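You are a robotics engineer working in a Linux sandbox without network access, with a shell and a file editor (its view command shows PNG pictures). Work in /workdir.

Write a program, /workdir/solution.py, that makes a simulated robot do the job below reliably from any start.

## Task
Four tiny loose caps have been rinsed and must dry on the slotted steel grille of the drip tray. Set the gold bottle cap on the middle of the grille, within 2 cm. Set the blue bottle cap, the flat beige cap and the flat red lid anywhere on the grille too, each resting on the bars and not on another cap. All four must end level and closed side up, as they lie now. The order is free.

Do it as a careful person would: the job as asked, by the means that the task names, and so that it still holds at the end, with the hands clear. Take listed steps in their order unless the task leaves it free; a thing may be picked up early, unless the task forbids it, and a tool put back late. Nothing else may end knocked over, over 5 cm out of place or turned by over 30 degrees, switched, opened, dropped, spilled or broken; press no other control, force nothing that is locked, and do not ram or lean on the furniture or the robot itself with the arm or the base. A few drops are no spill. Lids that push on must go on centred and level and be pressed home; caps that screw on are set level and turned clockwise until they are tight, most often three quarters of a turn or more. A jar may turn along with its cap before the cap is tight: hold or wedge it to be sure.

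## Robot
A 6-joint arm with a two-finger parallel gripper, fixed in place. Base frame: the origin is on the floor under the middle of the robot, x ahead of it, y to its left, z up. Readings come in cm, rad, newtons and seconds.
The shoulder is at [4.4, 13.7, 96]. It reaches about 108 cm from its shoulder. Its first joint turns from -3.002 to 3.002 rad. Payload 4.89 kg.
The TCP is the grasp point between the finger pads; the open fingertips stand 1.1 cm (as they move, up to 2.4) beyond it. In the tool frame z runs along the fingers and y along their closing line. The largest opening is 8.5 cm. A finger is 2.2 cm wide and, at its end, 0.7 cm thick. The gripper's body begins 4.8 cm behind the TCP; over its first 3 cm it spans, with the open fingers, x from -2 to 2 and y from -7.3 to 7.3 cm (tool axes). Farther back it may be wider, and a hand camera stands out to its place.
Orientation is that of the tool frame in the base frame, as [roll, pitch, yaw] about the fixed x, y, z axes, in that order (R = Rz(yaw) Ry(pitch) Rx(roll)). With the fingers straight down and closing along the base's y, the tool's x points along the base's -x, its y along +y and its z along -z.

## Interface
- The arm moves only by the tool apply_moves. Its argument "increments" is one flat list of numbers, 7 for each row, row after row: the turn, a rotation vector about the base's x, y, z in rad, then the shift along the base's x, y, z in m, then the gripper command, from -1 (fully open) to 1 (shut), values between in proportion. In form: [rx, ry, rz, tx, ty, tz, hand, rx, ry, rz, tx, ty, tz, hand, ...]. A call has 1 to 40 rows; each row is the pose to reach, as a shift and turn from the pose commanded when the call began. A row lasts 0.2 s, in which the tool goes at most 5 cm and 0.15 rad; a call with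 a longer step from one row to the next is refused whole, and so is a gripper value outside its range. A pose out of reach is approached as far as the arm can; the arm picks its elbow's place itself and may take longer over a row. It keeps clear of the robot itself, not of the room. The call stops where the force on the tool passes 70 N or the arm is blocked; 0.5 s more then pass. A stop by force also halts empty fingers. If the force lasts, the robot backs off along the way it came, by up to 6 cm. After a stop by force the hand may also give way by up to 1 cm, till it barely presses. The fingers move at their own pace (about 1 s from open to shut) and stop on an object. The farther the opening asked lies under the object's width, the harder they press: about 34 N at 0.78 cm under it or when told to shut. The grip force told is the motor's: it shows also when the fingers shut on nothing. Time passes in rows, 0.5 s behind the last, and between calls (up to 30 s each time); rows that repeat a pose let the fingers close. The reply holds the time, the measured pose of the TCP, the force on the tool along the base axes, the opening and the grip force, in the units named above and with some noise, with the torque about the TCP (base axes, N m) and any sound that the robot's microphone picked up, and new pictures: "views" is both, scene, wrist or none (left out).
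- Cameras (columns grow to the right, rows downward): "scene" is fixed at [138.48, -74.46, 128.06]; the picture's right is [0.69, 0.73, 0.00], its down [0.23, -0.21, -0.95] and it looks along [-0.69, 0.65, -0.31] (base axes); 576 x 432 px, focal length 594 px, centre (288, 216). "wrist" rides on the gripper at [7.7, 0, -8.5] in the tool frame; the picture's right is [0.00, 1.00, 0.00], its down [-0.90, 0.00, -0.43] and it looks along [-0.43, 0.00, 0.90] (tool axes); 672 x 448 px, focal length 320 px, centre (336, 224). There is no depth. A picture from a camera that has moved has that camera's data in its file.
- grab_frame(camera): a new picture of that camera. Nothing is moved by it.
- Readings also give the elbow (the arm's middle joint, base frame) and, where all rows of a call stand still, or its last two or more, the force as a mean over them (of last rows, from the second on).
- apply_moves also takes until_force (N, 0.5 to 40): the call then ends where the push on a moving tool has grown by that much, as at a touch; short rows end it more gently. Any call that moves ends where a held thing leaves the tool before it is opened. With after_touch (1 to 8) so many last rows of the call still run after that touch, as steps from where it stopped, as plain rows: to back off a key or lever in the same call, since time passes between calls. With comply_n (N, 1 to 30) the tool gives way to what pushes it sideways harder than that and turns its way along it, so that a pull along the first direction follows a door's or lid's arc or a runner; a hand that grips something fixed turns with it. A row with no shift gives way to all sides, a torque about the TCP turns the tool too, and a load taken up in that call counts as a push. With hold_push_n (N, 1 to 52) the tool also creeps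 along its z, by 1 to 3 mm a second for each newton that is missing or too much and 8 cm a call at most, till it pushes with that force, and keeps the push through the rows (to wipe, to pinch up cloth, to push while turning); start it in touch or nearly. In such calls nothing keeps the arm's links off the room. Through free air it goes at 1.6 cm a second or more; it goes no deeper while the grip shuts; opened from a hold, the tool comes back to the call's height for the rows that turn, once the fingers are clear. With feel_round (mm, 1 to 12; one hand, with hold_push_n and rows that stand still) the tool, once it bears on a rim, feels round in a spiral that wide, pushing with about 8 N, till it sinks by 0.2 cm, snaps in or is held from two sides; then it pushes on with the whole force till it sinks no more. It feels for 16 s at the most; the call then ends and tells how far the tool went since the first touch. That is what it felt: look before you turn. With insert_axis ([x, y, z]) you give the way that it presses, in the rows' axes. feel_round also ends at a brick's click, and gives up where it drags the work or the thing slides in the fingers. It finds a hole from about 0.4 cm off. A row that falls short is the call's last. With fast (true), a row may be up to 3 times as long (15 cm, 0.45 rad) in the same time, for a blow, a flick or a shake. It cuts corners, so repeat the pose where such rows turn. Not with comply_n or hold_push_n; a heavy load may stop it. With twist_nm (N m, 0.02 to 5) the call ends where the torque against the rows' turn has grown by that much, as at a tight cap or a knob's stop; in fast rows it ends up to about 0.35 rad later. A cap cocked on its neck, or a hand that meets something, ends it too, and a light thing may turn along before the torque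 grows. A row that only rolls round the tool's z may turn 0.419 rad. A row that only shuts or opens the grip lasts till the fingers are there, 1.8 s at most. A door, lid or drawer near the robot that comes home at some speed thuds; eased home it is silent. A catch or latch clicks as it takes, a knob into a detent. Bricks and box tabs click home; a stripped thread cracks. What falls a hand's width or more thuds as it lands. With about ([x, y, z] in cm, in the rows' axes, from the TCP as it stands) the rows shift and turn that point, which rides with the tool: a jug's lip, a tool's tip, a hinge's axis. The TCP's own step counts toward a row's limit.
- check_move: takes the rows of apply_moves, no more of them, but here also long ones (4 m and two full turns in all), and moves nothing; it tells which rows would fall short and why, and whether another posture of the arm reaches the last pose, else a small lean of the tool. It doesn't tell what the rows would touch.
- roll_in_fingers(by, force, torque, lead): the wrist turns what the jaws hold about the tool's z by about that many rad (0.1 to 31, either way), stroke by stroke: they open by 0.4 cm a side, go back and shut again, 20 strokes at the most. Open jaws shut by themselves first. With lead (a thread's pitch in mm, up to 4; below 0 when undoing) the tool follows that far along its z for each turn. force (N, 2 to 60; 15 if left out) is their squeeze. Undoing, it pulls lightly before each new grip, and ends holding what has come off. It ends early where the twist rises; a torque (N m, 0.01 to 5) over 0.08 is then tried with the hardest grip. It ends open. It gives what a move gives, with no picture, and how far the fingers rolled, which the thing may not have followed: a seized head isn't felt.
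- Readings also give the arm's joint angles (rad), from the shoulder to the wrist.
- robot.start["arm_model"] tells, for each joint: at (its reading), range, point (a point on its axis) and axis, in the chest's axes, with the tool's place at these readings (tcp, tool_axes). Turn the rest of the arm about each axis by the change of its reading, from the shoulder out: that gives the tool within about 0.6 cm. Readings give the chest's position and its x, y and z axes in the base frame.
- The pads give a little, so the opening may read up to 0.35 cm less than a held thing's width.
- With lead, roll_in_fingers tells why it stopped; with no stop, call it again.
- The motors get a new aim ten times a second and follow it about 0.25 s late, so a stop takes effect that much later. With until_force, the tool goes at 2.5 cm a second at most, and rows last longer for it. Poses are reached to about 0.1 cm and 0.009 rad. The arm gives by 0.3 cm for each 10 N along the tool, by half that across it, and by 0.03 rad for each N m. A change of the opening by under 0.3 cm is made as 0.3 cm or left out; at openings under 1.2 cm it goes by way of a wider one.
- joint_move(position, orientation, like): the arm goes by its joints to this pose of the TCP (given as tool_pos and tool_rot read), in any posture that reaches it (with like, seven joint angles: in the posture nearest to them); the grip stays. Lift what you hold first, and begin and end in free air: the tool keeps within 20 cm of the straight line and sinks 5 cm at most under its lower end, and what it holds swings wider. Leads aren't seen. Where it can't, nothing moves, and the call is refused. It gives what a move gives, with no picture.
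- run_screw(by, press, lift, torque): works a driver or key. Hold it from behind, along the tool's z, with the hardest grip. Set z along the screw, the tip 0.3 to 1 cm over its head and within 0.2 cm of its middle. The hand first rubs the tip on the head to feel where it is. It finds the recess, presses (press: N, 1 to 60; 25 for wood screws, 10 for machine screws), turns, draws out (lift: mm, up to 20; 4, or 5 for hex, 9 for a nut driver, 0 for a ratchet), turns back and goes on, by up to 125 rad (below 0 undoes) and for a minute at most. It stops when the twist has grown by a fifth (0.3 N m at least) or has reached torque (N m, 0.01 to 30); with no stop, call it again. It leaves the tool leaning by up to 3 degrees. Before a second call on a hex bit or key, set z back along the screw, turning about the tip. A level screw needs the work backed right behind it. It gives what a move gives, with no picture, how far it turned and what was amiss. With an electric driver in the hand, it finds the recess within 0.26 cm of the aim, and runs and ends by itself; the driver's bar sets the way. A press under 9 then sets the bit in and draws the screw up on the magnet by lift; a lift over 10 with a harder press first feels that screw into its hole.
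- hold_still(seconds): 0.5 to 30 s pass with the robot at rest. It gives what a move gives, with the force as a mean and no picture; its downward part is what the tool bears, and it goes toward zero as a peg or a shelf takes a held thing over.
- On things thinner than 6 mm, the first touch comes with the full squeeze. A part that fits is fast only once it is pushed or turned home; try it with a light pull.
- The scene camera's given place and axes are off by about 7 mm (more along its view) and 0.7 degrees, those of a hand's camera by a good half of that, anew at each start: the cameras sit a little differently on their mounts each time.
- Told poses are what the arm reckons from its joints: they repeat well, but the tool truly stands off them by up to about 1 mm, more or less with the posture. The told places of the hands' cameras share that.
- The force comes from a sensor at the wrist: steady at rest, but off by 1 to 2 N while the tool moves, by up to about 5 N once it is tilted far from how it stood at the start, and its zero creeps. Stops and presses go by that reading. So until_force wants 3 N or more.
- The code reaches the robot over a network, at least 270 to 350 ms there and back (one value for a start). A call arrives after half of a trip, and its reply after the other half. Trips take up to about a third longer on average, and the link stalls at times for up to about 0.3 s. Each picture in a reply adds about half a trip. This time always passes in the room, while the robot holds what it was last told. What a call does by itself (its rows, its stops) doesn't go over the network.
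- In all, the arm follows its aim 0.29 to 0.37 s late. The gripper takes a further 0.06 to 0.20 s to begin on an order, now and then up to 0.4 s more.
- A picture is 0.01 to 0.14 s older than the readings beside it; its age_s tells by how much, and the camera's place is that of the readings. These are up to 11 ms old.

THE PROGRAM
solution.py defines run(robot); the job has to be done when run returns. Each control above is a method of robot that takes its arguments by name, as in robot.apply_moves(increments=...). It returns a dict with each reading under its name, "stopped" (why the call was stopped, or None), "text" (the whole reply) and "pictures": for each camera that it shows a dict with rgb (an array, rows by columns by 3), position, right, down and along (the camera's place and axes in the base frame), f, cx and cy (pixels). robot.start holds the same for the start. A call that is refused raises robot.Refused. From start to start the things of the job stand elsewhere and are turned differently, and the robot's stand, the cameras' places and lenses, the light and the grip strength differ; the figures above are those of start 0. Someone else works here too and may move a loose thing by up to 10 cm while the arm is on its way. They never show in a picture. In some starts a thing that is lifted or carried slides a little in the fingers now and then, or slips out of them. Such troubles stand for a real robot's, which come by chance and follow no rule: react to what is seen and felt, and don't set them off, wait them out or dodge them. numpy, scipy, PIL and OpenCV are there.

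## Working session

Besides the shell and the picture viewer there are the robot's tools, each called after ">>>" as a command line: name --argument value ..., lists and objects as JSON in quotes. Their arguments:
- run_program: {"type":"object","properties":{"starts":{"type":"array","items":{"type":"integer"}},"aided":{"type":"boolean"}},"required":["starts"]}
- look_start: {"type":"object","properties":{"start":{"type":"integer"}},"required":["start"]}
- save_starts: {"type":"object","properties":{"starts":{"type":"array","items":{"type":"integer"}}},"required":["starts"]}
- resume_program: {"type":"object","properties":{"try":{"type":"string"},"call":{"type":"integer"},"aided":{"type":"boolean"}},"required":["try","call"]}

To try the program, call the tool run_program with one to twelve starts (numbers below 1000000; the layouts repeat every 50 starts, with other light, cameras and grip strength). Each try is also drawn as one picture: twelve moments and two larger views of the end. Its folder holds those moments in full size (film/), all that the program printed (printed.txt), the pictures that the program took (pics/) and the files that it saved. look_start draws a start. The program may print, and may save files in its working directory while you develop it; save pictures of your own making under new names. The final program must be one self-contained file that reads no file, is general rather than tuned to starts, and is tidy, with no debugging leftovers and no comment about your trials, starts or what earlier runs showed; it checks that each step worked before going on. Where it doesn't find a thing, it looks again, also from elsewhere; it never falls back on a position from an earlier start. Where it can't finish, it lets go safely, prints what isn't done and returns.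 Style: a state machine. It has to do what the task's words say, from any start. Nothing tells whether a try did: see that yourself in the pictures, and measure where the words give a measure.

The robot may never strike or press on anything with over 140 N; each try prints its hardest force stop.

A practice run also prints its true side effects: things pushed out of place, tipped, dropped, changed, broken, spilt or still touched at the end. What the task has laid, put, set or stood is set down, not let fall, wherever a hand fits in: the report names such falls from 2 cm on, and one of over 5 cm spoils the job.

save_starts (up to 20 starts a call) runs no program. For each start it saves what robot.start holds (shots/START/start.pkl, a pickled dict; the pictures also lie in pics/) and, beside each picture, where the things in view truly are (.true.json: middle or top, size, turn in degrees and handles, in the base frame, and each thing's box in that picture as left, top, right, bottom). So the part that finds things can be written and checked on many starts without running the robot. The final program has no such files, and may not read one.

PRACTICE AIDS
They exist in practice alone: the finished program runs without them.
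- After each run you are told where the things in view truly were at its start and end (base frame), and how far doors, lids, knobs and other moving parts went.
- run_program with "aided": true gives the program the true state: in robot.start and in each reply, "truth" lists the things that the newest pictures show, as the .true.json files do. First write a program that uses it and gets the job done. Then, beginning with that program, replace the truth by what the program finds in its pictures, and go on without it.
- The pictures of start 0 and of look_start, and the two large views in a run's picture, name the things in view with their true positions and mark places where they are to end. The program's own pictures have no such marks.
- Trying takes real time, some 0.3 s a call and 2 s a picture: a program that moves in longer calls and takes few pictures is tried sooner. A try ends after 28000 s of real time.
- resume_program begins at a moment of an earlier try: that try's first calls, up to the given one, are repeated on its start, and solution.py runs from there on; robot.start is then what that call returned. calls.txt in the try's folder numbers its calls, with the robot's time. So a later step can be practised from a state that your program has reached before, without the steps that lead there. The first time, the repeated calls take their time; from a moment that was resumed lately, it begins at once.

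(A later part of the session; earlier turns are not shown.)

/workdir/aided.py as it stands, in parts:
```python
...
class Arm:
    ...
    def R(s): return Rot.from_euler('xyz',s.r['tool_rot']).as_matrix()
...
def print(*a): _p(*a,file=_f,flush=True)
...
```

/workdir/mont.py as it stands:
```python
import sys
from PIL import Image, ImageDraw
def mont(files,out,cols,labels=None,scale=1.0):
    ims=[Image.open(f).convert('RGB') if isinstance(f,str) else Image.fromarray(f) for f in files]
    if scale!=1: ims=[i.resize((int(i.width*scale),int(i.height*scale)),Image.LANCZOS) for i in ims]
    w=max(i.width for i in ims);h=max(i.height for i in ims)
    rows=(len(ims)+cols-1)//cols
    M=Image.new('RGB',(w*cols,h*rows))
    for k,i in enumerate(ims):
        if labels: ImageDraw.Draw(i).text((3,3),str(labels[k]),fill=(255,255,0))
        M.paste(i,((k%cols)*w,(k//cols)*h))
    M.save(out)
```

>>> run_program --starts '[1,2,3,4,5,6,7,8,9,10,11,12]' --aided true

```text
start 1: the program ran to its end; ended at 115 s after 43 calls; force stops 0; side effects: none; picture: runs/005_start1/film.png
truly, at the start (base frame, cm): olive oil bottle cap middle [71.0, 17.0, 94.1], turned -90.0 degrees; drip tray middle [92.6, 1.3, 94.8], turned 144.0 degrees; seasoned salt jar cap middle [71.0, -22.0, 93.6], turned -90.0 degrees; white wine vinegar bottle cap middle [71.0, -9.0, 94.0], turned -90.0 degrees; curry powder jar lid middle [71.0, 4.0, 93.7], turned -90.0 degrees
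truly, at the end (base frame, cm): olive oil bottle cap middle [92.5, 1.2, 97.8], turned -103.0 degrees; drip tray middle [92.6, 1.3, 94.8], turned 144.0 degrees; seasoned salt jar cap middle [83.6, 2.9, 97.3], turned -69.0 degrees; white wine vinegar bottle cap middle [98.0, -7.6, 97.7], turned -87.0 degrees; curry powder jar lid middle [88.2, 9.3, 97.4], turned -88.0 degrees; ramekin middle [97.0, -35.0, 95.3], turned -90.0 degrees

start 2: the program ran to its end; ended at 143 s after 57 calls; force stops 0; side effects: none; picture: runs/005_start2/film.png
truly, at the start (base frame, cm): olive oil bottle cap middle [66.0, 12.0, 94.1], turned -90.0 degrees; drip tray middle [99.2, -24.2, 94.8], turned -3.0 degrees; seasoned salt jar cap middle [66.0, -27.0, 93.6], turned -90.0 degrees; white wine vinegar bottle cap middle [66.0, -14.0, 94.0], turned -90.0 degrees; curry powder jar lid middle [66.0, -1.0, 93.7], turned -90.0 degrees; ramekin middle [92.0, -40.0, 95.3], turned -90.0 degrees
truly, at the end (base frame, cm): olive oil bottle cap middle [99.2, -24.1, 97.8], turned -71.0 degrees; drip tray middle [99.2, -24.2, 94.8], turned -3.0 degrees; seasoned salt jar cap middle [88.4, -19.7, 97.3], turned -80.0 degrees; white wine vinegar bottle cap middle [106.4, -20.6, 97.7], turned -88.0 degrees; curry powder jar lid middle [87.9, -27.6, 97.4], turned -108.0 degrees; curry powder jar middle [108.0, 10.5, 98.5], turned -39.0 degrees; ramekin middle [92.0, -40.0, 95.3], turned -90.0 degrees; stone ground mustard bottle cap middle [102.7, 26.0, 108.6], turned -92.0 degrees

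start 3: the program ran to its end; ended at 118 s after 43 calls; force stops 0; side effects: none; picture: runs/005_start3/film.png
truly, at the start (base frame, cm): olive oil bottle cap middle [66.0, 17.0, 94.1], turned -90.0 degrees; drip tray middle [95.1, -7.7, 94.8], turned -115.0 degrees; seasoned salt jar cap middle [66.0, -22.0, 93.6], turned -90.0 degrees; white wine vinegar bottle cap middle [66.0, -9.0, 94.0], turned -90.0 degrees; curry powder jar lid middle [66.0, 4.0, 93.7], turned -90.0 degrees
truly, at the end (base frame, cm): olive oil bottle cap middle [95.1, -7.7, 97.8], turned -110.0 degrees; drip tray middle [95.1, -7.7, 94.8], turned -115.0 degrees; seasoned salt jar cap middle [88.0, -13.5, 97.3], turned -79.0 degrees; white wine vinegar bottle cap middle [95.2, -16.8, 97.7], turned -92.0 degrees; curry powder jar lid middle [96.1, 3.9, 97.4], turned -92.0 degrees; ramekin middle [92.0, -35.0, 95.3], turned -90.0 degrees; curry powder jar middle [89.8, 20.7, 98.5], turned 107.0 degrees; dip dish middle [88.0, -46.0, 94.5], turned -90.0 degrees

start 4: the program ran to its end; ended at 117 s after 43 calls; force stops 0; side effects: none; picture: runs/005_start4/film.png
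truly, at the start (base frame, cm): olive oil bottle cap middle [66.0, 12.0, 94.1], turned -90.0 degrees; drip tray middle [91.0, -17.0, 94.8], turned 73.0 degrees; seasoned salt jar cap middle [66.0, -27.0, 93.6], turned -90.0 degrees; white wine vinegar bottle cap middle [66.0, -14.0, 94.0], turned -90.0 degrees; curry powder jar lid middle [66.0, -1.0, 93.7], turned -90.0 degrees
truly, at the end (base frame, cm): olive oil bottle cap middle [91.1, -16.9, 97.8], turned -113.0 degrees; drip tray middle [91.0, -17.0, 94.8], turned 73.0 degrees; seasoned salt jar cap middle [83.9, -26.3, 97.3], turned -86.0 degrees; white wine vinegar bottle cap middle [97.2, -10.2, 97.7], turned -83.0 degrees; curry powder jar lid middle [91.7, -28.6, 97.4], turned -108.0 degrees; curry powder jar middle [110.9, -3.1, 98.5], turned -63.0 degrees; ramekin middle [92.0, -40.0, 95.3], turned -90.0 degrees; seasoned salt jar middle [80.0, 23.2, 96.5], turned -28.0 degrees; stone ground mustard bottle middle [102.7, 26.0, 101.1], turned -92.0 degrees

start 5: the program ran to its end; ended at 114 s after 43 calls; force stops 0; side effects: none; picture: runs/005_start5/film.png
truly, at the start (base frame, cm): olive oil bottle cap middle [61.0, 12.0, 94.1], turned -90.0 degrees; drip tray middle [83.7, -14.5, 94.8], turned -23.0 degrees; seasoned salt jar cap middle [61.0, -27.0, 93.6], turned -90.0 degrees; white wine vinegar bottle cap middle [61.0, -14.0, 94.0], turned -90.0 degrees; curry powder jar lid middle [61.0, -1.0, 93.7], turned -90.0 degrees; curry powder jar middle [76.1, 15.8, 98.5], turned 142.0 degrees; seasoned salt jar middle [79.8, 36.3, 96.5], turned 155.0 degrees
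truly, at the end (base frame, cm): olive oil bottle cap middle [83.7, -14.4, 97.8], turned -112.0 degrees; drip tray middle [83.7, -14.5, 94.8], turned -23.0 degrees; seasoned salt jar cap middle [72.0, -13.8, 97.3], turned -77.0 degrees; white wine vinegar bottle cap middle [89.8, -21.3, 97.7], turned -90.0 degrees; curry powder jar lid middle [76.4, -7.0, 97.4], turned -95.0 degrees; curry powder jar middle [76.1, 15.8, 98.5], turned 142.0 degrees; ramekin middle [87.0, -40.0, 95.3], turned -90.0 degrees; stone ground mustard bottle cap middle [97.7, 26.0, 108.6], turned -92.0 degrees; stone ground mustard bottle middle [97.7, 26.0, 101.1], turned -92.0 degrees; turmeric jar lid middle [108.8, 22.9, 104.2], turned -122.0 degrees

start 6: the program ran to its end; ended at 116 s after 43 calls; force stops 0; side effects: none; picture: runs/005_start6/film.png
truly, at the start (base frame, cm): olive oil bottle cap middle [66.0, 12.0, 94.1], turned -90.0 degrees; drip tray middle [90.6, -14.4, 94.8], turned -177.0 degrees; seasoned salt jar cap middle [66.0, -27.0, 93.6], turned -90.0 degrees; white wine vinegar bottle cap middle [66.0, -14.0, 94.0], turned -90.0 degrees; curry powder jar lid middle [66.0, -1.0, 93.7], turned -90.0 degrees
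truly, at the end (base frame, cm): olive oil bottle cap middle [93.1, -15.0, 97.8], turned -130.0 degrees; drip tray middle [90.6, -14.4, 94.8], turned -177.0 degrees; seasoned salt jar cap middle [82.1, -10.8, 97.3], turned -76.0 degrees; white wine vinegar bottle cap middle [98.7, -10.0, 97.7], turned -83.0 degrees; curry powder jar lid middle [82.5, -18.8, 97.4], turned -108.0 degrees; ramekin middle [92.0, -40.0, 95.3], turned -90.0 degrees; stone ground mustard bottle cap middle [102.7, 26.0, 108.6], turned -92.0 degrees; curry powder jar middle [81.8, 26.5, 98.5], turned -155.0 degrees

start 7: the program ran to its end; ended at 116 s after 43 calls; force stops 0; side effects: none; picture: runs/005_start7/film.png
truly, at the start (base frame, cm): olive oil bottle cap middle [61.0, 12.0, 94.1], turned -90.0 degrees; drip tray middle [87.7, -14.3, 94.8], turned 172.0 degrees; seasoned salt jar cap middle [61.0, -27.0, 93.6], turned -90.0 degrees; white wine vinegar bottle cap middle [61.0, -14.0, 94.0], turned -90.0 degrees; curry powder jar lid middle [61.0, -1.0, 93.7], turned -90.0 degrees
truly, at the end (base frame, cm): olive oil bottle cap middle [101.0, -14.5, 97.8], turned -147.0 degrees; drip tray middle [87.7, -14.3, 94.8], turned 172.0 degrees; seasoned salt jar cap middle [80.1, -9.2, 97.3], turned -72.0 degrees; white wine vinegar bottle cap middle [97.8, -11.9, 97.7], turned -83.0 degrees; curry powder jar lid middle [95.4, -19.4, 97.4], turned -102.0 degrees; curry powder jar middle [80.4, 20.7, 98.5], turned -162.0 degrees; ramekin middle [87.0, -40.0, 95.3], turned -90.0 degrees; stone ground mustard bottle cap middle [97.7, 26.0, 108.6], turned -92.0 degrees; stone ground mustard bottle middle [97.7, 26.0, 101.1], turned -92.0 degrees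; turmeric jar lid middle [108.8, 22.9, 104.2], turned -122.0 degrees

start 8: the program ran to its end; ended at 116 s after 43 calls; force stops 0; side effects: none; picture: runs/005_start8/film.png
truly, at the start (base frame, cm): olive oil bottle cap middle [66.0, 12.0, 94.1], turned -90.0 degrees; drip tray middle [87.9, -16.6, 94.8], turned 26.0 degrees; seasoned salt jar cap middle [66.0, -27.0, 93.6], turned -90.0 degrees; white wine vinegar bottle cap middle [66.0, -14.0, 94.0], turned -90.0 degrees; curry powder jar lid middle [66.0, -1.0, 93.7], turned -90.0 degrees; seasoned salt jar middle [78.0, 21.7, 96.5], turned 164.0 degrees
truly, at the end (base frame, cm): olive oil bottle cap middle [100.2, -17.6, 97.8], turned -112.0 degrees; drip tray middle [87.9, -16.6, 94.8], turned 26.0 degrees; seasoned salt jar cap middle [76.2, -17.9, 97.3], turned -81.0 degrees; white wine vinegar bottle cap middle [97.1, -16.7, 97.7], turned -87.0 degrees; curry powder jar lid middle [79.7, -25.0, 97.4], turned -108.0 degrees; ramekin middle [92.0, -40.0, 95.3], turned -90.0 degrees; seasoned salt jar middle [78.0, 21.7, 96.5], turned 164.0 degrees; curry powder jar middle [112.0, 15.2, 98.5], turned -70.0 degrees

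start 9: the program ran to its end; ended at 116 s after 43 calls; force stops 0; side effects: none; picture: runs/005_start9/film.png
truly, at the start (base frame, cm): olive oil bottle cap middle [71.0, 12.0, 94.1], turned -90.0 degrees; drip tray middle [94.3, -18.1, 94.8], turned -22.0 degrees; seasoned salt jar cap middle [71.0, -27.0, 93.6], turned -90.0 degrees; white wine vinegar bottle cap middle [71.0, -14.0, 94.0], turned -90.0 degrees; curry powder jar lid middle [71.0, -1.0, 93.7], turned -90.0 degrees
truly, at the end (base frame, cm): olive oil bottle cap middle [94.4, -18.1, 97.8], turned -111.0 degrees; drip tray middle [94.3, -18.1, 94.8], turned -22.0 degrees; seasoned salt jar cap middle [82.6, -17.8, 97.3], turned -81.0 degrees; white wine vinegar bottle cap middle [99.2, -24.4, 97.7], turned -93.0 degrees; curry powder jar lid middle [85.7, -10.3, 97.4], turned -96.0 degrees; curry powder jar middle [101.7, 2.5, 98.5], turned -110.0 degrees; ramekin middle [97.0, -40.0, 95.3], turned -90.0 degrees; seasoned salt jar middle [98.9, 23.9, 96.5], turned 48.0 degrees; stone ground mustard bottle cap middle [107.7, 26.0, 108.6], turned -92.0 degrees

start 10: the program ran to its end; ended at 118 s after 43 calls; force stops 0; side effects: none; picture: runs/005_start10/film.png
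truly, at the start (base frame, cm): olive oil bottle cap middle [66.0, 17.0, 94.1], turned -90.0 degrees; drip tray middle [87.3, 2.8, 94.8], turned 83.0 degrees; seasoned salt jar cap middle [66.0, -22.0, 93.6], turned -90.0 degrees; white wine vinegar bottle cap middle [66.0, -9.0, 94.0], turned -90.0 degrees; curry powder jar lid middle [66.0, 4.0, 93.7], turned -90.0 degrees
truly, at the end (base frame, cm): olive oil bottle cap middle [90.2, 3.6, 97.8], turned -131.0 degrees; drip tray middle [87.3, 2.8, 94.8], turned 83.0 degrees; seasoned salt jar cap middle [82.0, -7.7, 97.3], turned -76.0 degrees; white wine vinegar bottle cap middle [92.3, 10.4, 97.7], turned -74.0 degrees; curry powder jar lid middle [90.0, -8.6, 97.4], turned -99.0 degrees; ramekin middle [92.0, -35.0, 95.3], turned -90.0 degrees; curry powder jar middle [107.9, 6.9, 98.5], turned -76.0 degrees; dip dish middle [88.0, -46.0, 94.5], turned -90.0 degrees
truly, parts that move: grinder head turns from 0 (shut) to 360 (open) degrees: -0 at the start, -0 to -0 on the way, -0 at the end

start 11: the program ran to its end; ended at 114 s after 43 calls; force stops 0; side effects: none; picture: runs/005_start11/film.png
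truly, at the start (base frame, cm): olive oil bottle cap middle [66.0, 17.0, 94.1], turned -90.0 degrees; drip tray middle [91.7, 0.6, 94.8], turned -167.0 degrees; seasoned salt jar cap middle [66.0, -22.0, 93.6], turned -90.0 degrees; white wine vinegar bottle cap middle [66.0, -9.0, 94.0], turned -90.0 degrees; curry powder jar lid middle [66.0, 4.0, 93.7], turned -90.0 degrees
truly, at the end (base frame, cm): olive oil bottle cap middle [101.7, 2.3, 97.8], turned -141.0 degrees; drip tray middle [91.7, 0.6, 94.8], turned -167.0 degrees; seasoned salt jar cap middle [82.8, 2.6, 97.3], turned -68.0 degrees; white wine vinegar bottle cap middle [98.8, 6.4, 97.7], turned -78.0 degrees; curry powder jar lid middle [84.5, -5.2, 97.4], turned -98.0 degrees; ramekin middle [92.0, -35.0, 95.3], turned -90.0 degrees; curry powder jar middle [88.8, 19.8, 98.5], turned 64.0 degrees; dip dish middle [88.0, -46.0, 94.5], turned -90.0 degrees

start 12: the program ran to its end; ended at 122 s after 43 calls; force stops 0; side effects: none; picture: runs/005_start12/film.png
truly, at the start (base frame, cm): olive oil bottle cap middle [66.0, 17.0, 94.1], turned -90.0 degrees; drip tray middle [107.4, -8.3, 94.8], turned 47.0 degrees; seasoned salt jar cap middle [66.0, -22.0, 93.6], turned -90.0 degrees; white wine vinegar bottle cap middle [66.0, -9.0, 94.0], turned -90.0 degrees; curry powder jar lid middle [66.0, 4.0, 93.7], turned -90.0 degrees
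truly, at the end (base frame, cm): olive oil bottle cap middle [107.4, -8.3, 97.8], turned -102.0 degrees; drip tray middle [107.4, -8.3, 94.8], turned 47.0 degrees; seasoned salt jar cap middle [97.0, -13.6, 97.3], turned -78.0 degrees; white wine vinegar bottle cap middle [109.1, -0.6, 97.7], turned -82.0 degrees; curry powder jar lid middle [102.9, -19.1, 97.4], turned -105.0 degrees; ramekin middle [92.0, -35.0, 95.3], turned -90.0 degrees; dip dish middle [88.0, -46.0, 94.5], turned -90.0 degrees
```

```bash
cd /workdir; for s in 7 8; do echo == $s; grep -n -B1 "MOVED olive" runs/005_start$s/trace.txt | cut -c1-200; done; echo == 2;  cut -c1-220 runs/005_start2/trace.txt | head -75; grep -h "close" runs/005_start*/trace.txt | awk '{print $1, $(NF-2), $(NF-1)}' | sort | tr '\n' ';'
```

```text
== 7
11-gold lift 29.3 [60.89, 11.92, 100.61] [20.5 19.5] F [0.4, -0.4, 0.2] w 3.32 25.8  []
12:   MOVED olive oil bottle cap [61.0, 12.0, 94.1] [61.0, 11.9, 98.9] 1
13-gold carry 33.5 [87.52, -14.29, 100.53] [-2.  20.2] F [0.2, 0.3, 0.1] w 3.32 25.1  []
14:   MOVED olive oil bottle cap [61.0, 11.9, 98.9] [87.7, -14.3, 98.8] 0
--
16-gold open 39.4 [87.56, -14.33, 99.55] [-1.9 20. ] F [0.1, -0.1, 0.8] w 4.71 0.1  []
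17:   MOVED olive oil bottle cap [87.7, -14.3, 98.8] [87.7, -14.3, 97.8] 0
--
25-blue carry 57.3 [97.6, -11.7, 100.51] [ 0.8 20. ] F [-0.2, -0.1, 0.4] w 3.25 24.2  []
26:   MOVED olive oil bottle cap [87.7, -14.3, 97.8] [101.0, -14.4, 97.8] 0
== 8
11-gold lift 30.5 [65.85, 11.97, 100.53] [19.2 19.7] F [-0.3, -1.3, 0.4] w 3.32 20.9  []
12:   MOVED olive oil bottle cap [66.0, 12.0, 94.1] [65.9, 12.0, 98.8] 0
13-gold carry 34.6 [87.75, -16.64, 100.6] [-2.9 20.3] F [0.4, -0.7, -0.1] w 3.32 21.4  []
14:   MOVED olive oil bottle cap [65.9, 12.0, 98.8] [87.9, -16.7, 98.8] 0
--
16-gold open 40.8 [87.74, -16.64, 99.59] [-3.4 19.7] F [0.5, -0.9, 0.0] w 4.72 0.1  []
17:   MOVED olive oil bottle cap [87.9, -16.7, 98.8] [87.8, -16.7, 97.8] 0
--
25-blue carry 59.1 [96.94, -16.6, 100.59] [-2.4 20.4] F [-0.3, -0.8, -0.5] w 3.24 21.2  []
26:   MOVED olive oil bottle cap [87.8, -16.7, 97.8] [100.1, -17.7, 97.8] 0
== 2
v0 2.2 [65.97, -4.93, 123.97] [175.2  -0.2] F [0.0, 0.1, 0.0] w 8.52 0.1  []
v1 5.7 [72.02, -5.06, 124.03] [89.9 15.4] F [0.4, 0.4, -0.2] w 8.52 0.1  []
v2 8.8 [62.01, 10.01, 124.05] [19.9 31.8] F [0.0, 0.6, 0.5] w 8.52 0.0  []
v3 11.8 [61.99, -22.07, 123.9] [ 0.1 31.8] F [-0.4, 0.4, 0.6] w 8.52 0.1  []
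v4 14.0 [84.05, -19.91, 124.0] [ 0.1 39.9] F [-0.8, 0.1, 1.2] w 8.52 0.1  []
v5 16.3 [83.93, 4.06, 124.06] [ 9.8 40.4] F [-0.2, 0.2, 0.8] w 8.52 0.1  []
gold hover 19.6 [62.76, 11.84, 107.59] [20.  24.1] F [0.0, 0.3, 0.4] w 5.71 0.2  []
gold near 21.3 [65.75, 11.85, 100.04] [19.5 24.1] F [-0.1, 0.3, 0.8] w 5.71 0.0  []
gold down 24.2 [65.77, 11.89, 95.95] [19.5 23.8] F [0.3, 0.3, 0.7] w 5.71 0.0  []
gold close 26.8 [65.76, 11.93, 95.84] [19.  23.8] F [-0.2, 0.6, 0.7] w 3.32 28.2  []
gold lift 28.6 [65.73, 11.95, 100.67] [19.4 24.1] F [-0.1, 0.1, 0.4] w 3.32 27.7  []
   MOVED olive oil bottle cap [66.0, 12.0, 94.1] [66.0, 12.0, 99.0] 1
gold carry 30.4 [72.99, 4.04, 100.59] [13.9 24. ] F [-0.2, 0.7, 0.4] w 2.72 0.2 stopped in row 5: the held thing left the tool; the commanded pose is now the measured one []
   MOVED olive oil bottle cap [66.0, 12.0, 99.0] [77.4, 13.5, 94.1] 180
lost 32.1 [72.99, 4.02, 110.54] [13.9 24. ] F [-0.5, 0.3, 0.2] w 2.72 0.0  []
gold hover 33.9 [74.16, 13.44, 107.67] [19.1 24. ] F [0.1, 0.0, 0.8] w 5.71 0.0  []
gold near 35.6 [77.15, 13.36, 100.01] [18.8 24.2] F [0.1, 0.3, 0.3] w 5.71 0.1  []
gold down 38.5 [77.11, 13.42, 95.89] [18.8 24.2] F [0.0, 0.4, 1.1] w 5.71 0.0  []
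gold close 41.2 [77.11, 13.43, 95.89] [18.7 23.9] F [-0.1, 0.1, 0.7] w 3.32 28.1  []
gold lift 42.9 [77.17, 13.46, 100.6] [18.8 24.3] F [0.1, 0.4, 0.4] w 3.32 28.0  []
   MOVED olive oil bottle cap [77.4, 13.5, 94.1] [77.5, 13.5, 98.8] 180
gold carry 46.0 [89.41, -7.79, 100.54] [ 4.6 24.2] F [-0.4, 0.1, 0.5] w 2.75 0.1 stopped in row 11: the held thing left the tool; the commanded pose is now the measured on []
   MOVED olive oil bottle cap [77.5, 13.5, 98.8] [89.2, -3.4, 94.1] 180
lost 47.6 [89.37, -7.77, 110.6] [ 4.5 24.2] F [-0.1, 0.1, 0.0] w 2.75 0.0  []
gold hover 49.5 [85.92, -3.41, 107.54] [ 5.6 24.2] F [-0.1, 0.1, 0.6] w 5.76 0.0  []
gold near 51.1 [88.91, -3.45, 100.06] [ 5.6 24.1] F [0.0, 0.6, 0.6] w 5.76 0.1  []
gold down 54.0 [88.93, -3.45, 95.84] [ 5.7 23.9] F [-0.3, 0.1, 0.7] w 5.76 0.1  []
gold close 56.7 [88.92, -3.46, 95.84] [ 5.7 24.2] F [-0.2, 0.5, 0.7] w 3.32 27.5  []
gold lift 58.4 [88.91, -3.43, 100.58] [ 5.7 24.1] F [-0.2, 0.1, 0.3] w 3.32 28.2  []
   MOVED olive oil bottle cap [89.2, -3.4, 94.1] [89.2, -3.4, 98.9] 180
gold carry 61.5 [98.92, -24.16, 100.59] [-6.4 24.1] F [-0.6, -0.1, 0.2] w 3.32 27.3  []
   MOVED olive oil bottle cap [89.2, -3.4, 98.9] [99.1, -24.2, 98.8] 180
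gold touch 65.9 [98.92, -24.11, 99.55] [-6.3 23.9] F [-0.1, -0.1, 1.7] w 3.32 27.6 stopped in row 17: the force on the tool changed by as much as was asked; the commanded po []
gold open 67.6 [98.92, -24.1, 99.55] [-6.3 23.7] F [-0.2, 0.2, 0.7] w 4.73 0.0  []
   MOVED olive oil bottle cap [99.1, -24.2, 98.8] [99.2, -24.1, 97.8] 180
gold away 70.1 [95.0, -23.7, 111.51] [-6.5 23.7] F [-0.4, 0.0, 0.4] w 4.73 0.0  []
blue hover 73.0 [62.21, -13.87, 107.56] [-6.2 40. ] F [-0.3, 0.2, 0.6] w 5.71 0.0  []
blue near 74.6 [65.36, -13.96, 99.93] [-4.9 39.3] F [-0.6, 0.3, 0.6] w 5.71 0.1  []
blue down 77.7 [65.22, -13.97, 95.82] [-4.9 39.4] F [-0.4, -0.1, 0.7] w 5.71 0.1  []
blue close 79.8 [65.22, -13.98, 95.84] [-4.9 39.4] F [-0.7, -0.2, 1.1] w 3.25 21.1  []
blue lift 81.5 [65.26, -13.95, 100.42] [-5.3 39.4] F [-0.3, 0.0, 0.3] w 3.25 22.0  []
   MOVED white wine vinegar bottle cap [66.0, -14.0, 94.0] [66.0, -14.1, 98.6] 0
blue carry 86.0 [105.61, -20.48, 100.47] [-3.7 39.9] F [-0.2, 0.2, 0.4] w 3.25 21.4  []
   MOVED white wine vinegar bottle cap [66.0, -14.1, 98.6] [106.4, -20.6, 98.6] 1
blue touch 90.2 [105.57, -20.58, 99.54] [-3.4 39.7] F [-0.4, 0.2, 1.8] w 3.25 21.3 stopped in row 17: the force on the tool changed by as much as was asked; the commanded po []
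blue open 91.9 [105.57, -20.58, 99.54] [-3.4 39.7] F [-0.2, -0.2, 0.8] w 4.76 0.2  []
   MOVED white wine vinegar bottle cap [106.4, -20.6, 98.6] [106.4, -20.6, 97.7] 0
blue away 94.4 [101.52, -20.34, 111.49] [-3.5 39.5] F [-0.1, 0.2, 0.4] w 4.76 0.1  []
red hover 97.6 [62.86, -1.0, 107.43] [ 6.7 20.3] F [0.4, 0.4, 0.6] w 6.95 0.1  []
red near 99.3 [65.97, -0.98, 99.98] [ 7.2 19.9] F [-0.5, 0.0, 0.6] w 6.95 0.1  []
red down 102.2 [65.96, -1.0, 95.76] [ 7.2 20. ] F [0.0, -0.1, 0.6] w 6.95 0.0  []
red close 105.1 [65.95, -1.0, 95.75] [ 7.2 20. ] F [0.1, 0.1, 0.5] w 4.44 22.1  []
red lift 106.8 [65.86, -1.04, 100.38] [ 7.2 20. ] F [-0.3, 0.2, -0.1] w 4.44 21.4  []
   MOVED curry powder jar lid [66.0, -1.0, 93.7] [65.9, -1.0, 98.3] 0
red carry 110.6 [87.9, -27.63, 100.47] [-10.7  20.2] F [-0.3, 0.2, 0.4] w 4.44 22.1  []
   MOVED curry powder jar lid [65.9, -1.0, 98.3] [88.0, -27.7, 98.4] 0
red touch 114.9 [87.89, -27.58, 99.45] [-10.7  19.7] F [-0.2, 0.3, 1.3] w 4.44 22.2 stopped in row 17: the force on the tool changed by as much as was asked; the commanded po []
red open 116.6 [87.89, -27.59, 99.46] [-10.7  19.7] F [0.1, 0.1, 0.7] w 5.97 0.0  []
   MOVED curry powder jar lid [88.0, -27.7, 98.4] [87.9, -27.6, 97.4] 0
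red away 119.1 [83.96, -26.79, 111.45] [-10.8  19.7] F [-0.4, -0.1, 0.8] w 5.97 0.0  []
beige hover 121.3 [62.84, -26.96, 107.49] [-17.1  20.5] F [-0.2, -0.3, 0.6] w 6.24 0.0  []
beige near 123.0 [65.94, -27.02, 99.99] [-16.5  19.5] F [-0.3, -0.2, 0.8] w 6.24 0.0  []
beige down 125.9 [65.86, -26.96, 95.85] [-16.5  20. ] F [-0.3, 0.0, 0.7] w 6.24 0.0  []
beige close 127.9 [65.85, -26.96, 95.85] [-16.  20.] F [-0.4, 0.1, 0.7] w 3.76 22.4  []
beige lift 129.6 [65.87, -26.91, 100.57] [-16.4  20. ] F [-0.4, 0.1, 0.3] w 3.76 22.5  []
   MOVED seasoned salt jar cap [66.0, -27.0, 93.6] [66.0, -27.0, 98.3] 0
beige carry 132.9 [88.29, -19.61, 100.5] [-5.3 20.2] F [0.1, -0.1, 0.3] w 3.76 22.4  []
   MOVED seasoned salt jar cap [66.0, -27.0, 98.3] [88.5, -19.7, 98.3] 0
beige touch 136.8 [88.27, -19.65, 99.59] [-5.2 20.1] F [0.0, 0.2, 1.6] w 3.76 21.7 stopped in row 15: the force on the tool changed by as much as was asked; the commanded po []
beige open 138.5 [88.27, -19.65, 99.6] [-5.2 20.1] F [0.1, -0.1, 1.0] w 5.29 0.1  []
   MOVED seasoned salt jar cap [88.5, -19.7, 98.3] [88.4, -19.7, 97.3] 0
beige away 140.9 [84.37, -19.31, 111.57] [-5.3 19.8] F [0.1, -0.2, 0.7] w 5.29 0.1  []
end 142.8 [83.98, -9.92, 120.01] [ 4.9 40.3] F [-0.4, 0.0, 0.5] w 8.52 0.0  []
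{'name': 'olive oil bottle cap', 'centre': [99.2, -24.1, 97.8], 'size': [3.3, 3.3, 2.2], 'yaw': -71.0, 'tilt': 180, 'foot_top_z': [96.7, 98.9]}
{'name': 'white wine vinegar bottle cap', 'centre': [106.4, -20.6, 97.7], 'size': [3.3, 3.2, 2.0], 'yaw': -88.0, 'tilt': 0, 'foot_top_z': [96.7, 98.7]}
beige 3.71 19.4;beige 3.71 25.8;beige 3.71 28.8;beige 3.72 15.5;beige 3.72 18.4;beige 3.72 18.5;beige 3.72 21.3;beige 3.74 19.5;beige 3.75 19.8;beige 3.75 24.9;beige 3.76 22.1;beige 3.76 22.4;blue 3.23 15.1;blue 3.24 17.9;blue 3.24 18.4;blue 3.24 20.6;blue 3.24 20.7;blue 3.24 25.5;blue 3.24 28.3;blue 3.25 19.7;blue 3.25 20.0;blue 3.25 21.1;blue 3.25 24.9;blue 3.26 19.7;gold 3.31 19.1;gold 3.31 26.7;gold 3.31 36.6;gold 3.32 15.3;gold 3.32 18.8;gold 3.32 21.7;gold 3.32 22.0;gold 3.32 23.9;gold 3.32 24.9;gold 3.32 27.5;gold 3.32 28.1;gold 3.32 28.2;gold 3.33 19.9;gold 3.33 20.4;red 4.35 19.4;red 4.37 19.8;red 4.37 22.0;red 4.37 25.1;red 4.4 18.0;red 4.43 16.2;red 4.43 24.5;red 4.44 17.7;red 4.44 19.5;red 4.44 21.4;red 4.44 22.1;red 4.45 20.5;
```

```bash
cd /workdir; python -c "
from mont import mont
import pickle
L=pickle.load(open('runs/005_start2/log.pkl','rb'))
P=[(t,r['pictures']['wrist']['rgb']) for t,r in L if 'wrist' in r.get('pictures',{})]
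P=P[7:25]
mont([p for t,p in P[:12]],'v/a.png',3,[t for t,p in P])
for t,r in L:
    if r['stopped'] and 'left' in r['stopped']: print(r['text'])
"
```

```text
time: 30.4
tool_pos: [72.99, 4.04, 100.59]
tool_rot: [-3.136, -0.419, 0.241]
contact_force: [-0.2, 0.7, 0.4]
ft_torque: [-0.11, -0.01, -0.09]
gripper_width: 2.72
grasp_force: 0.2
joint angles: [-0.208, 0.279, 0.0, 1.765, 2.423, 1.388, 2.726]
elbow: [17.6, -1.69, 136.9]
joints allow a turn about the tool's z of: [0.175, -5.76]
chest position: [-0.02, -0.0, 96.01]
chest axes: [[1.0, 0.0, 0.0001], [0.0, 1.0, 0.0], [-0.0001, 0.0, 1.0]]
stopped in row 5: the held thing left the tool; the commanded pose is now the measured one
time: 46.0
tool_pos: [89.41, -7.79, 100.54]
tool_rot: [-3.14, -0.422, 0.079]
contact_force: [-0.4, 0.1, 0.5]
ft_torque: [-0.03, -0.04, -0.05]
gripper_width: 2.75
grasp_force: 0.1
joint angles: [-0.298, 0.656, 0.0, 1.197, 2.248, 1.417, 2.796]
elbow: [31.01, -6.97, 129.69]
joints allow a turn about the tool's z of: [0.175, -5.76]
chest position: [-0.01, -0.01, 96.01]
chest axes: [[1.0, -0.0001, 0.0], [0.0001, 1.0, 0.0001], [0.0, -0.0001, 1.0]]
stopped in row 11: the held thing left the tool; the commanded pose is now the measured one
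```

View /workdir/v/a.png

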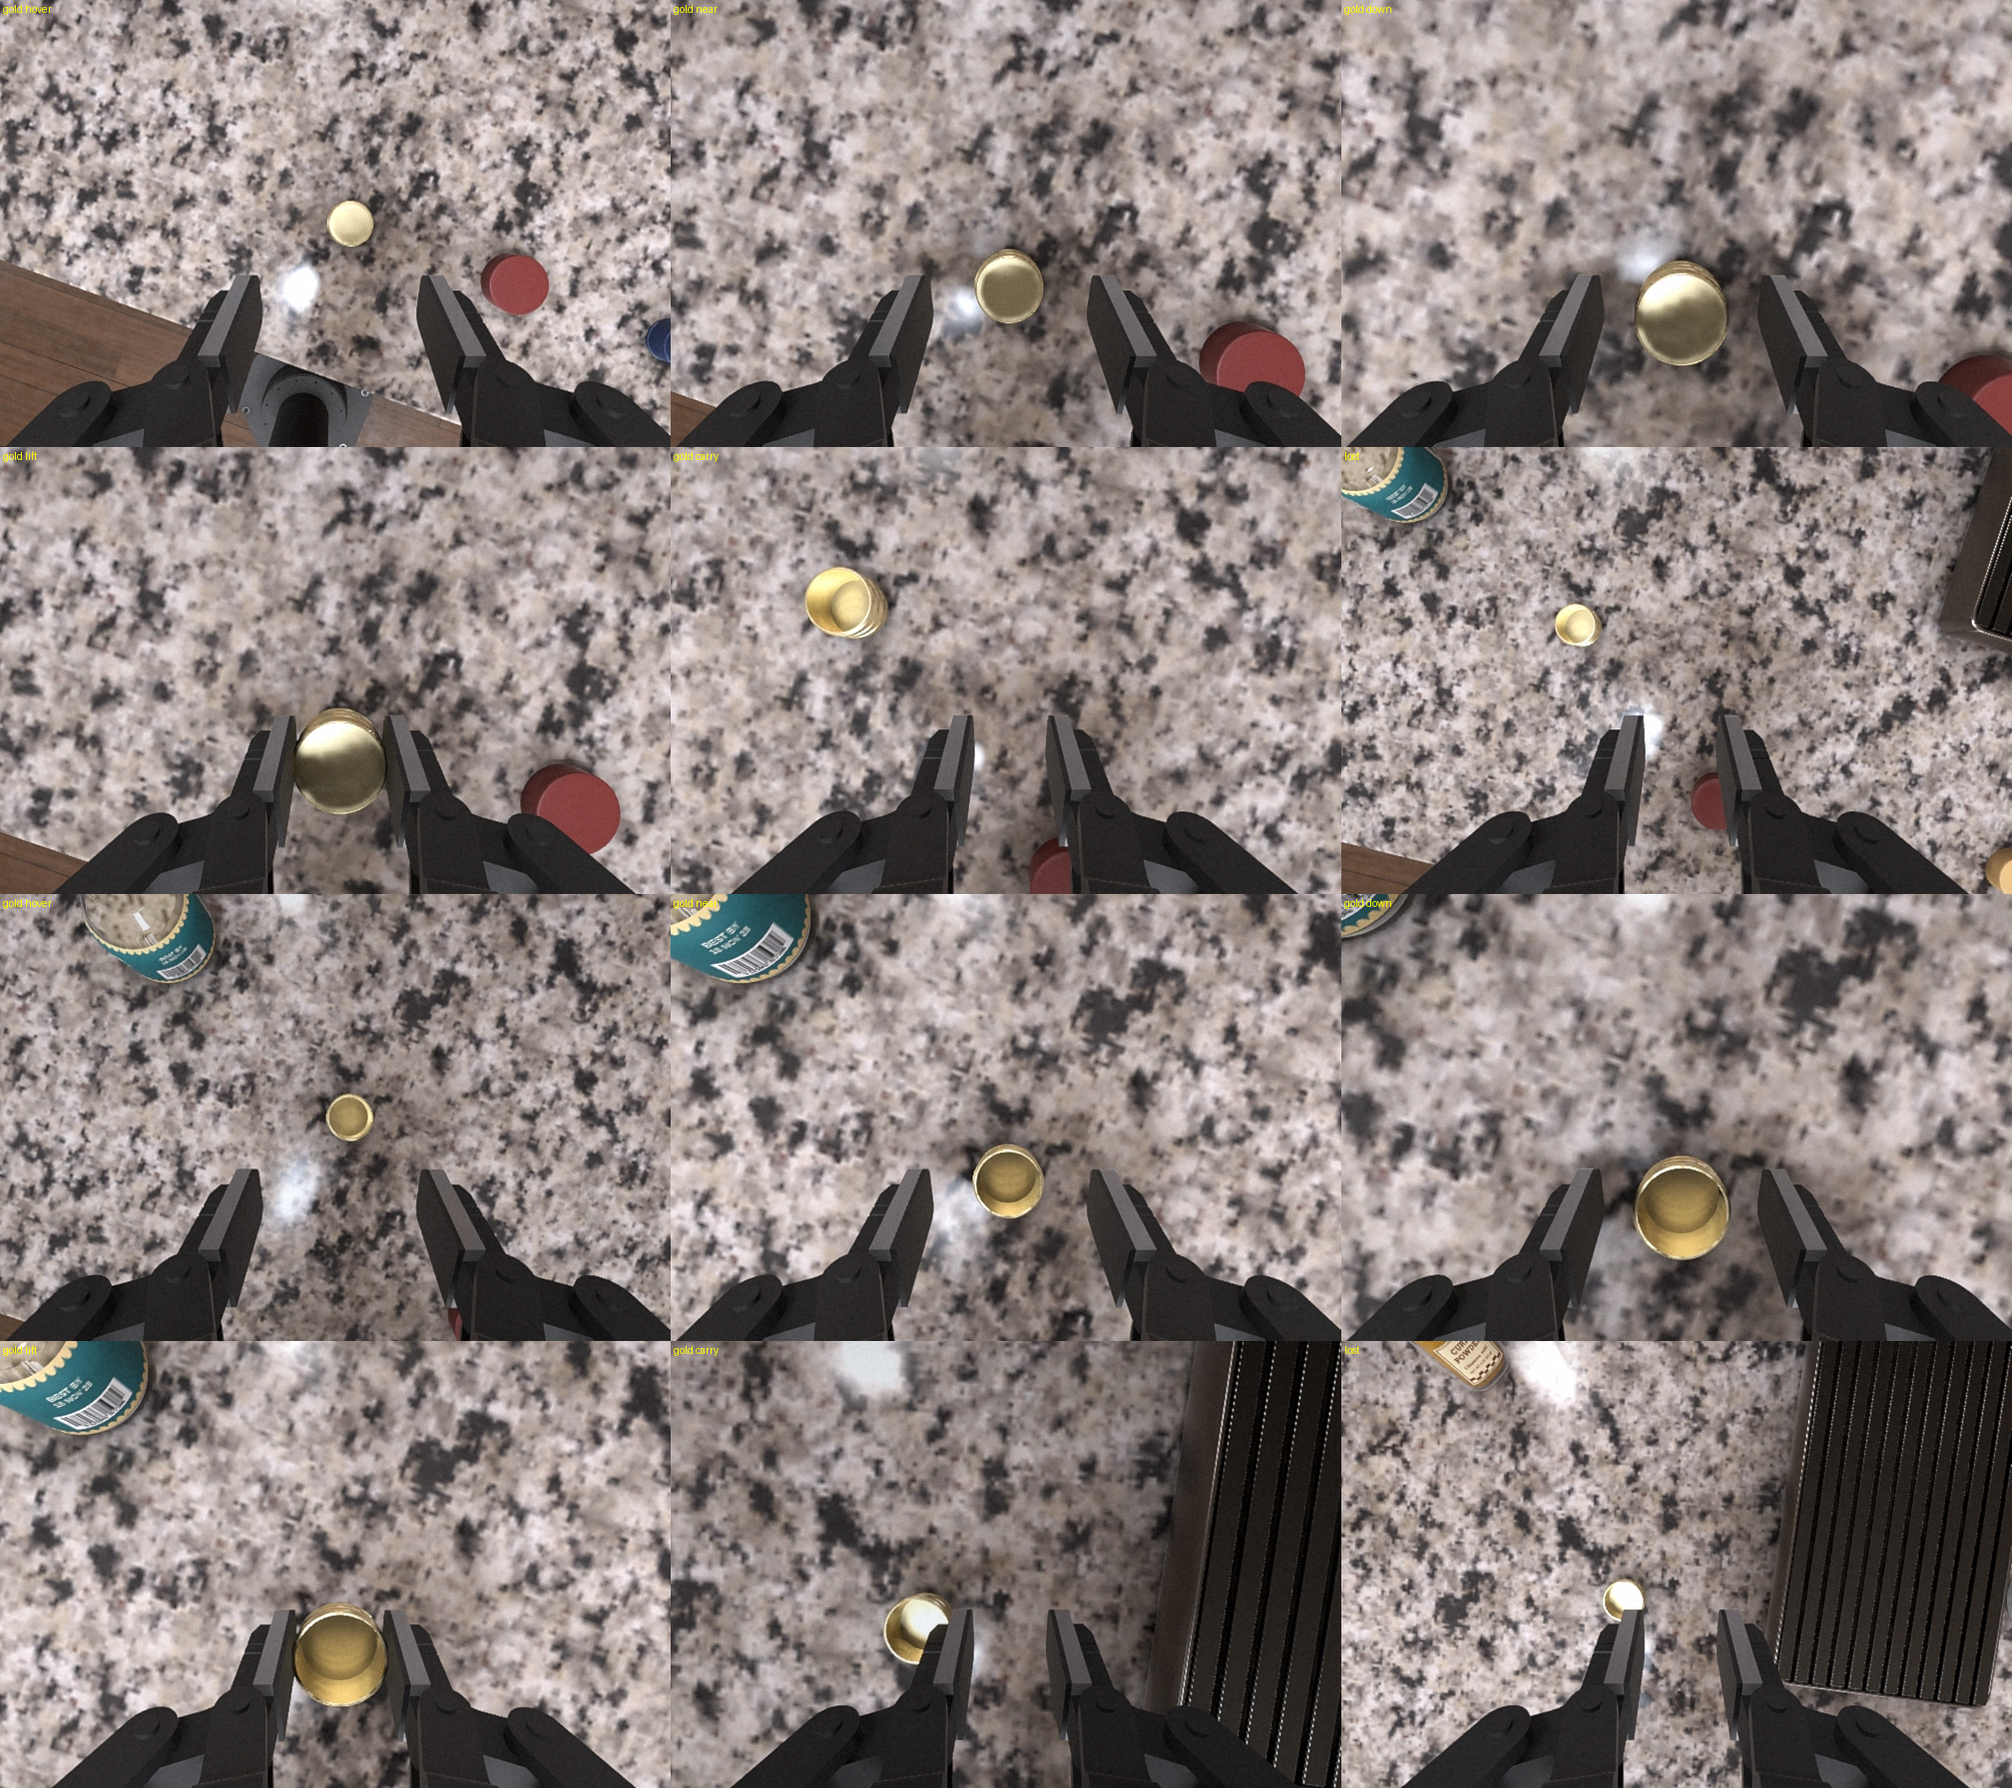

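```bash
cd /workdir; grep -B1 MOVED runs/005_start*/trace.txt | grep -A1 -E "hover|near|down|v[0-5] " | head; cat > data.py <<'E'
import pickle,glob,numpy as np
NAMES={'gold':'olive oil bottle cap','blue':'white wine vinegar bottle cap','red':'curry powder jar lid','beige':'seasoned salt jar cap'}
def load(d):
    L=pickle.load(open(d+'/log.pkl','rb'));out=[];T={}
    for tag,r in L:
        tr=r.get('truth')
        if tr is not None:
            for t in (tr['things'] if isinstance(tr,dict) else tr): T[t['name']]=t
        if 'wrist' in r.get('pictures',{}): out.append((tag,r,dict(T)))
    return out
RUNS=sorted(glob.glob('runs/00[45]_start*'))
E
cat > cal.py <<'E'
import cv2,numpy as np,time,itertools
from scipy.optimize import least_squares
from scipy.spatial.transform import Rotation as Rot
from data import *
class View:
    def __init__(s,r,mount=np.zeros(6)):
        p=r['pictures']['wrist'];s.rgb=p['rgb'];s.f=p['f'];s.c=np.array([p['cx'],p['cy']])
        s.p0=np.array(p['position'],float);s.R0=np.array([p['right'],p['down'],p['along']]).T
        s.set(mount)
    def set(s,m):
        s.p=s.p0+s.R0@m[:3];s.R=s.R0@Rot.from_rotvec(m[3:6]).as_matrix()
    def project(s,P):
        q=(P-s.p)@s.R;return q[...,:2]/q[...,2:]*s.f+s.c-.5
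    def rays(s,uv):
        return np.c_[(uv+.5-s.c)/s.f,np.ones(len(uv))]@s.R.T
    def onplane(s,uv,z):
        d=s.rays(uv);return s.p+d*((z-s.p[2])/d[:,2:])
def calibrate(V,verbose=False):
    sift=cv2.SIFT_create(1500);F=[]
    for v in V:
        k,d=sift.detectAndCompute(cv2.cvtColor(v.rgb,cv2.COLOR_RGB2GRAY),None)
        F.append((np.array([x.pt for x in k]),d))
    M=[];Z=[]
    for i,j in itertools.combinations(range(len(V)),2):
        m=[a for a,b in cv2.BFMatcher().knnMatch(F[i][1],F[j][1],k=2) if a.distance<.7*b.distance]
        a=F[i][0][[x.queryIdx for x in m]];b=F[j][0][[x.trainIdx for x in m]]
        if len(m)<8: continue
        da,db=V[i].rays(a),V[j].rays(b);da=da[:,:2]/da[:,2:];db=db[:,:2]/db[:,2:]
        e=(V[i].p[:2]-da*V[i].p[2])-(V[j].p[:2]-db*V[j].p[2]);g=da-db
        z=-(e*g).sum(1)/np.maximum((g*g).sum(1),1e-9)
        ok=(np.linalg.norm(e+g*z[:,None],axis=1)<2.5)&(z<V[i].p[2]-15)&(np.linalg.norm(a-b,axis=1)>5)
        M.append((i,j,a[ok],b[ok],z[ok]))
    z0=np.median(np.concatenate([m[4] for m in M]))
    M=[(i,j,a[abs(z-z0)<5],b[abs(z-z0)<5]) for i,j,a,b,z in M]
    def res(x):
        for v in V:v.set(x)
        return np.concatenate([(V[j].project(V[i].onplane(a,x[6]))-b).ravel() for i,j,a,b in M]+[x[:3]/.5,x[3:6]/.01])
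    x=np.r_[np.zeros(6),z0]
    for sc in (3,.5): x=least_squares(res,x,loss='cauchy',f_scale=sc,x_scale=[1,1,1,.02,.02,.02,1]).x
    r=res(x)
    if verbose: print(x[:3].round(2),np.degrees(x[3:6]).round(2),'z',round(z0,2),x[6].round(3),len(r)//2,'med',np.median(abs(r)).round(2))
    return x
if __name__=='__main__':
    C={}
    for d in RUNS:
        D=load(d);t=time.time()
        V=[View(r) for tag,r,T in D if tag[0]=='v']
        print(d,end=' ');C[d]=calibrate(V,True)
        V=[View(r) for tag,r,T in D if tag[0]=='v' or 'hover' in tag]
        print(' '*len(d),end=' ');calibrate(V,True)
    pickle.dump(C,open('cal.pkl','wb'))
E
python cal.py
```

```text
runs/004_start0 [-0.09 -0.19  0.03] [0.24 0.14 0.06] z 93.42 92.969 4631 med 0.18
                [-0.04 -0.21  0.09] [0.23 0.1  0.09] z 93.15 92.924 11589 med 0.21
runs/004_start17 [ 0.51 -0.34  0.58] [-0.21  0.17 -0.45] z 93.75 92.972 4962 med 0.42
                 [ 0.55 -0.27  0.51] [-0.15  0.1  -0.37] z 93.73 93.116 12186 med 0.49
runs/004_start20 [ 0.04  0.52 -0.07] [ 0.36  0.11 -0.32] z 92.69 92.883 4651 med 0.13
                 [ 0.06  0.52 -0.09] [ 0.37  0.09 -0.29] z 92.69 92.916 12104 med 0.19
runs/005_start1 [-0.02  0.06 -0.58] [ 0.42 -0.39 -0.3 ] z 92.23 92.811 3990 med 0.2
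                [ 0.01  0.06 -0.5 ] [ 0.43 -0.42 -0.29] z 92.33 92.772 10001 med 0.28
runs/005_start10 [0.19 0.3  0.52] [-0.01  0.08 -0.28] z 93.15 92.741 3850 med 0.35
                 [0.16 0.29 0.56] [-0.04  0.09 -0.21] z 93.23 92.83 9180 med 0.42
runs/005_start11 [0.33 0.02 0.18] [ 0.07 -0.11 -0.26] z 93.16 92.937 4455 med 0.12
                 [0.3  0.04 0.16] [ 0.09 -0.08 -0.24] z 93.13 92.955 10181 med 0.17
runs/005_start12 [ 0.39 -0.04  0.33] [ 0.02 -0.11  0.05] z 93.44 93.064 4879 med 0.13
                 [ 0.43 -0.05  0.41] [ 0.03 -0.14  0.07] z 93.39 92.96 12556 med 0.19
runs/005_start2 [-0.17 -0.2   1.02] [-0.17  0.03 -0.13] z 94.17 93.044 4674 med 0.15
                [-0.14 -0.23  1.07] [-0.19  0.   -0.13] z 94.09 92.985 15467 med 0.23
runs/005_start3 [ 0.21 -0.2  -0.29] [-0.1  -0.07  0.09] z 92.55 92.746 4425 med 0.38
                [ 0.27 -0.24 -0.28] [-0.13 -0.15  0.17] z 92.53 92.734 11165 med 0.52
runs/005_start4 [-0.39  0.31 -0.11] [-0.32 -0.24 -0.31] z 92.51 92.804 4283 med 0.16
                [-0.37  0.27 -0.15] [-0.38 -0.26 -0.29] z 92.51 92.857 10248 med 0.21
runs/005_start5 [-0.32 -0.24 -0.3 ] [ 0.35 -0.34 -0.22] z 92.6 92.845 4090 med 0.23
                [-0.3  -0.25 -0.32] [ 0.35 -0.36 -0.17] z 92.63 92.865 8576 med 0.23
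runs/005_start6 [0.13 0.04 0.05] [-0.24  0.13  0.13] z 93.12 93.071 4520 med 0.13
                [0.16 0.05 0.14] [-0.22  0.11  0.15] z 93.1 92.991 10040 med 0.19
runs/005_start7 [ 0.05 -0.26  0.28] [-0.32  0.14 -0.37] z 93.28 92.908 4042 med 0.16
                [ 0.08 -0.29  0.32] [-0.36  0.12 -0.35] z 93.26 92.857 9058 med 0.21
runs/005_start8 [-0.06 -0.22  0.08] [-0.29  0.21  0.01] z 93.05 92.918 4328 med 0.11
                [-0.03 -0.26  0.1 ] [-0.32  0.18  0.03] z 93.07 92.909 9555 med 0.17
runs/005_start9 [0.25 0.13 0.25] [-0.14 -0.22  0.  ] z 93.02 92.934 4134 med 0.14
                [0.28 0.16 0.3 ] [-0.11 -0.25  0.01] z 93.08 92.915 9923 med 0.21
```

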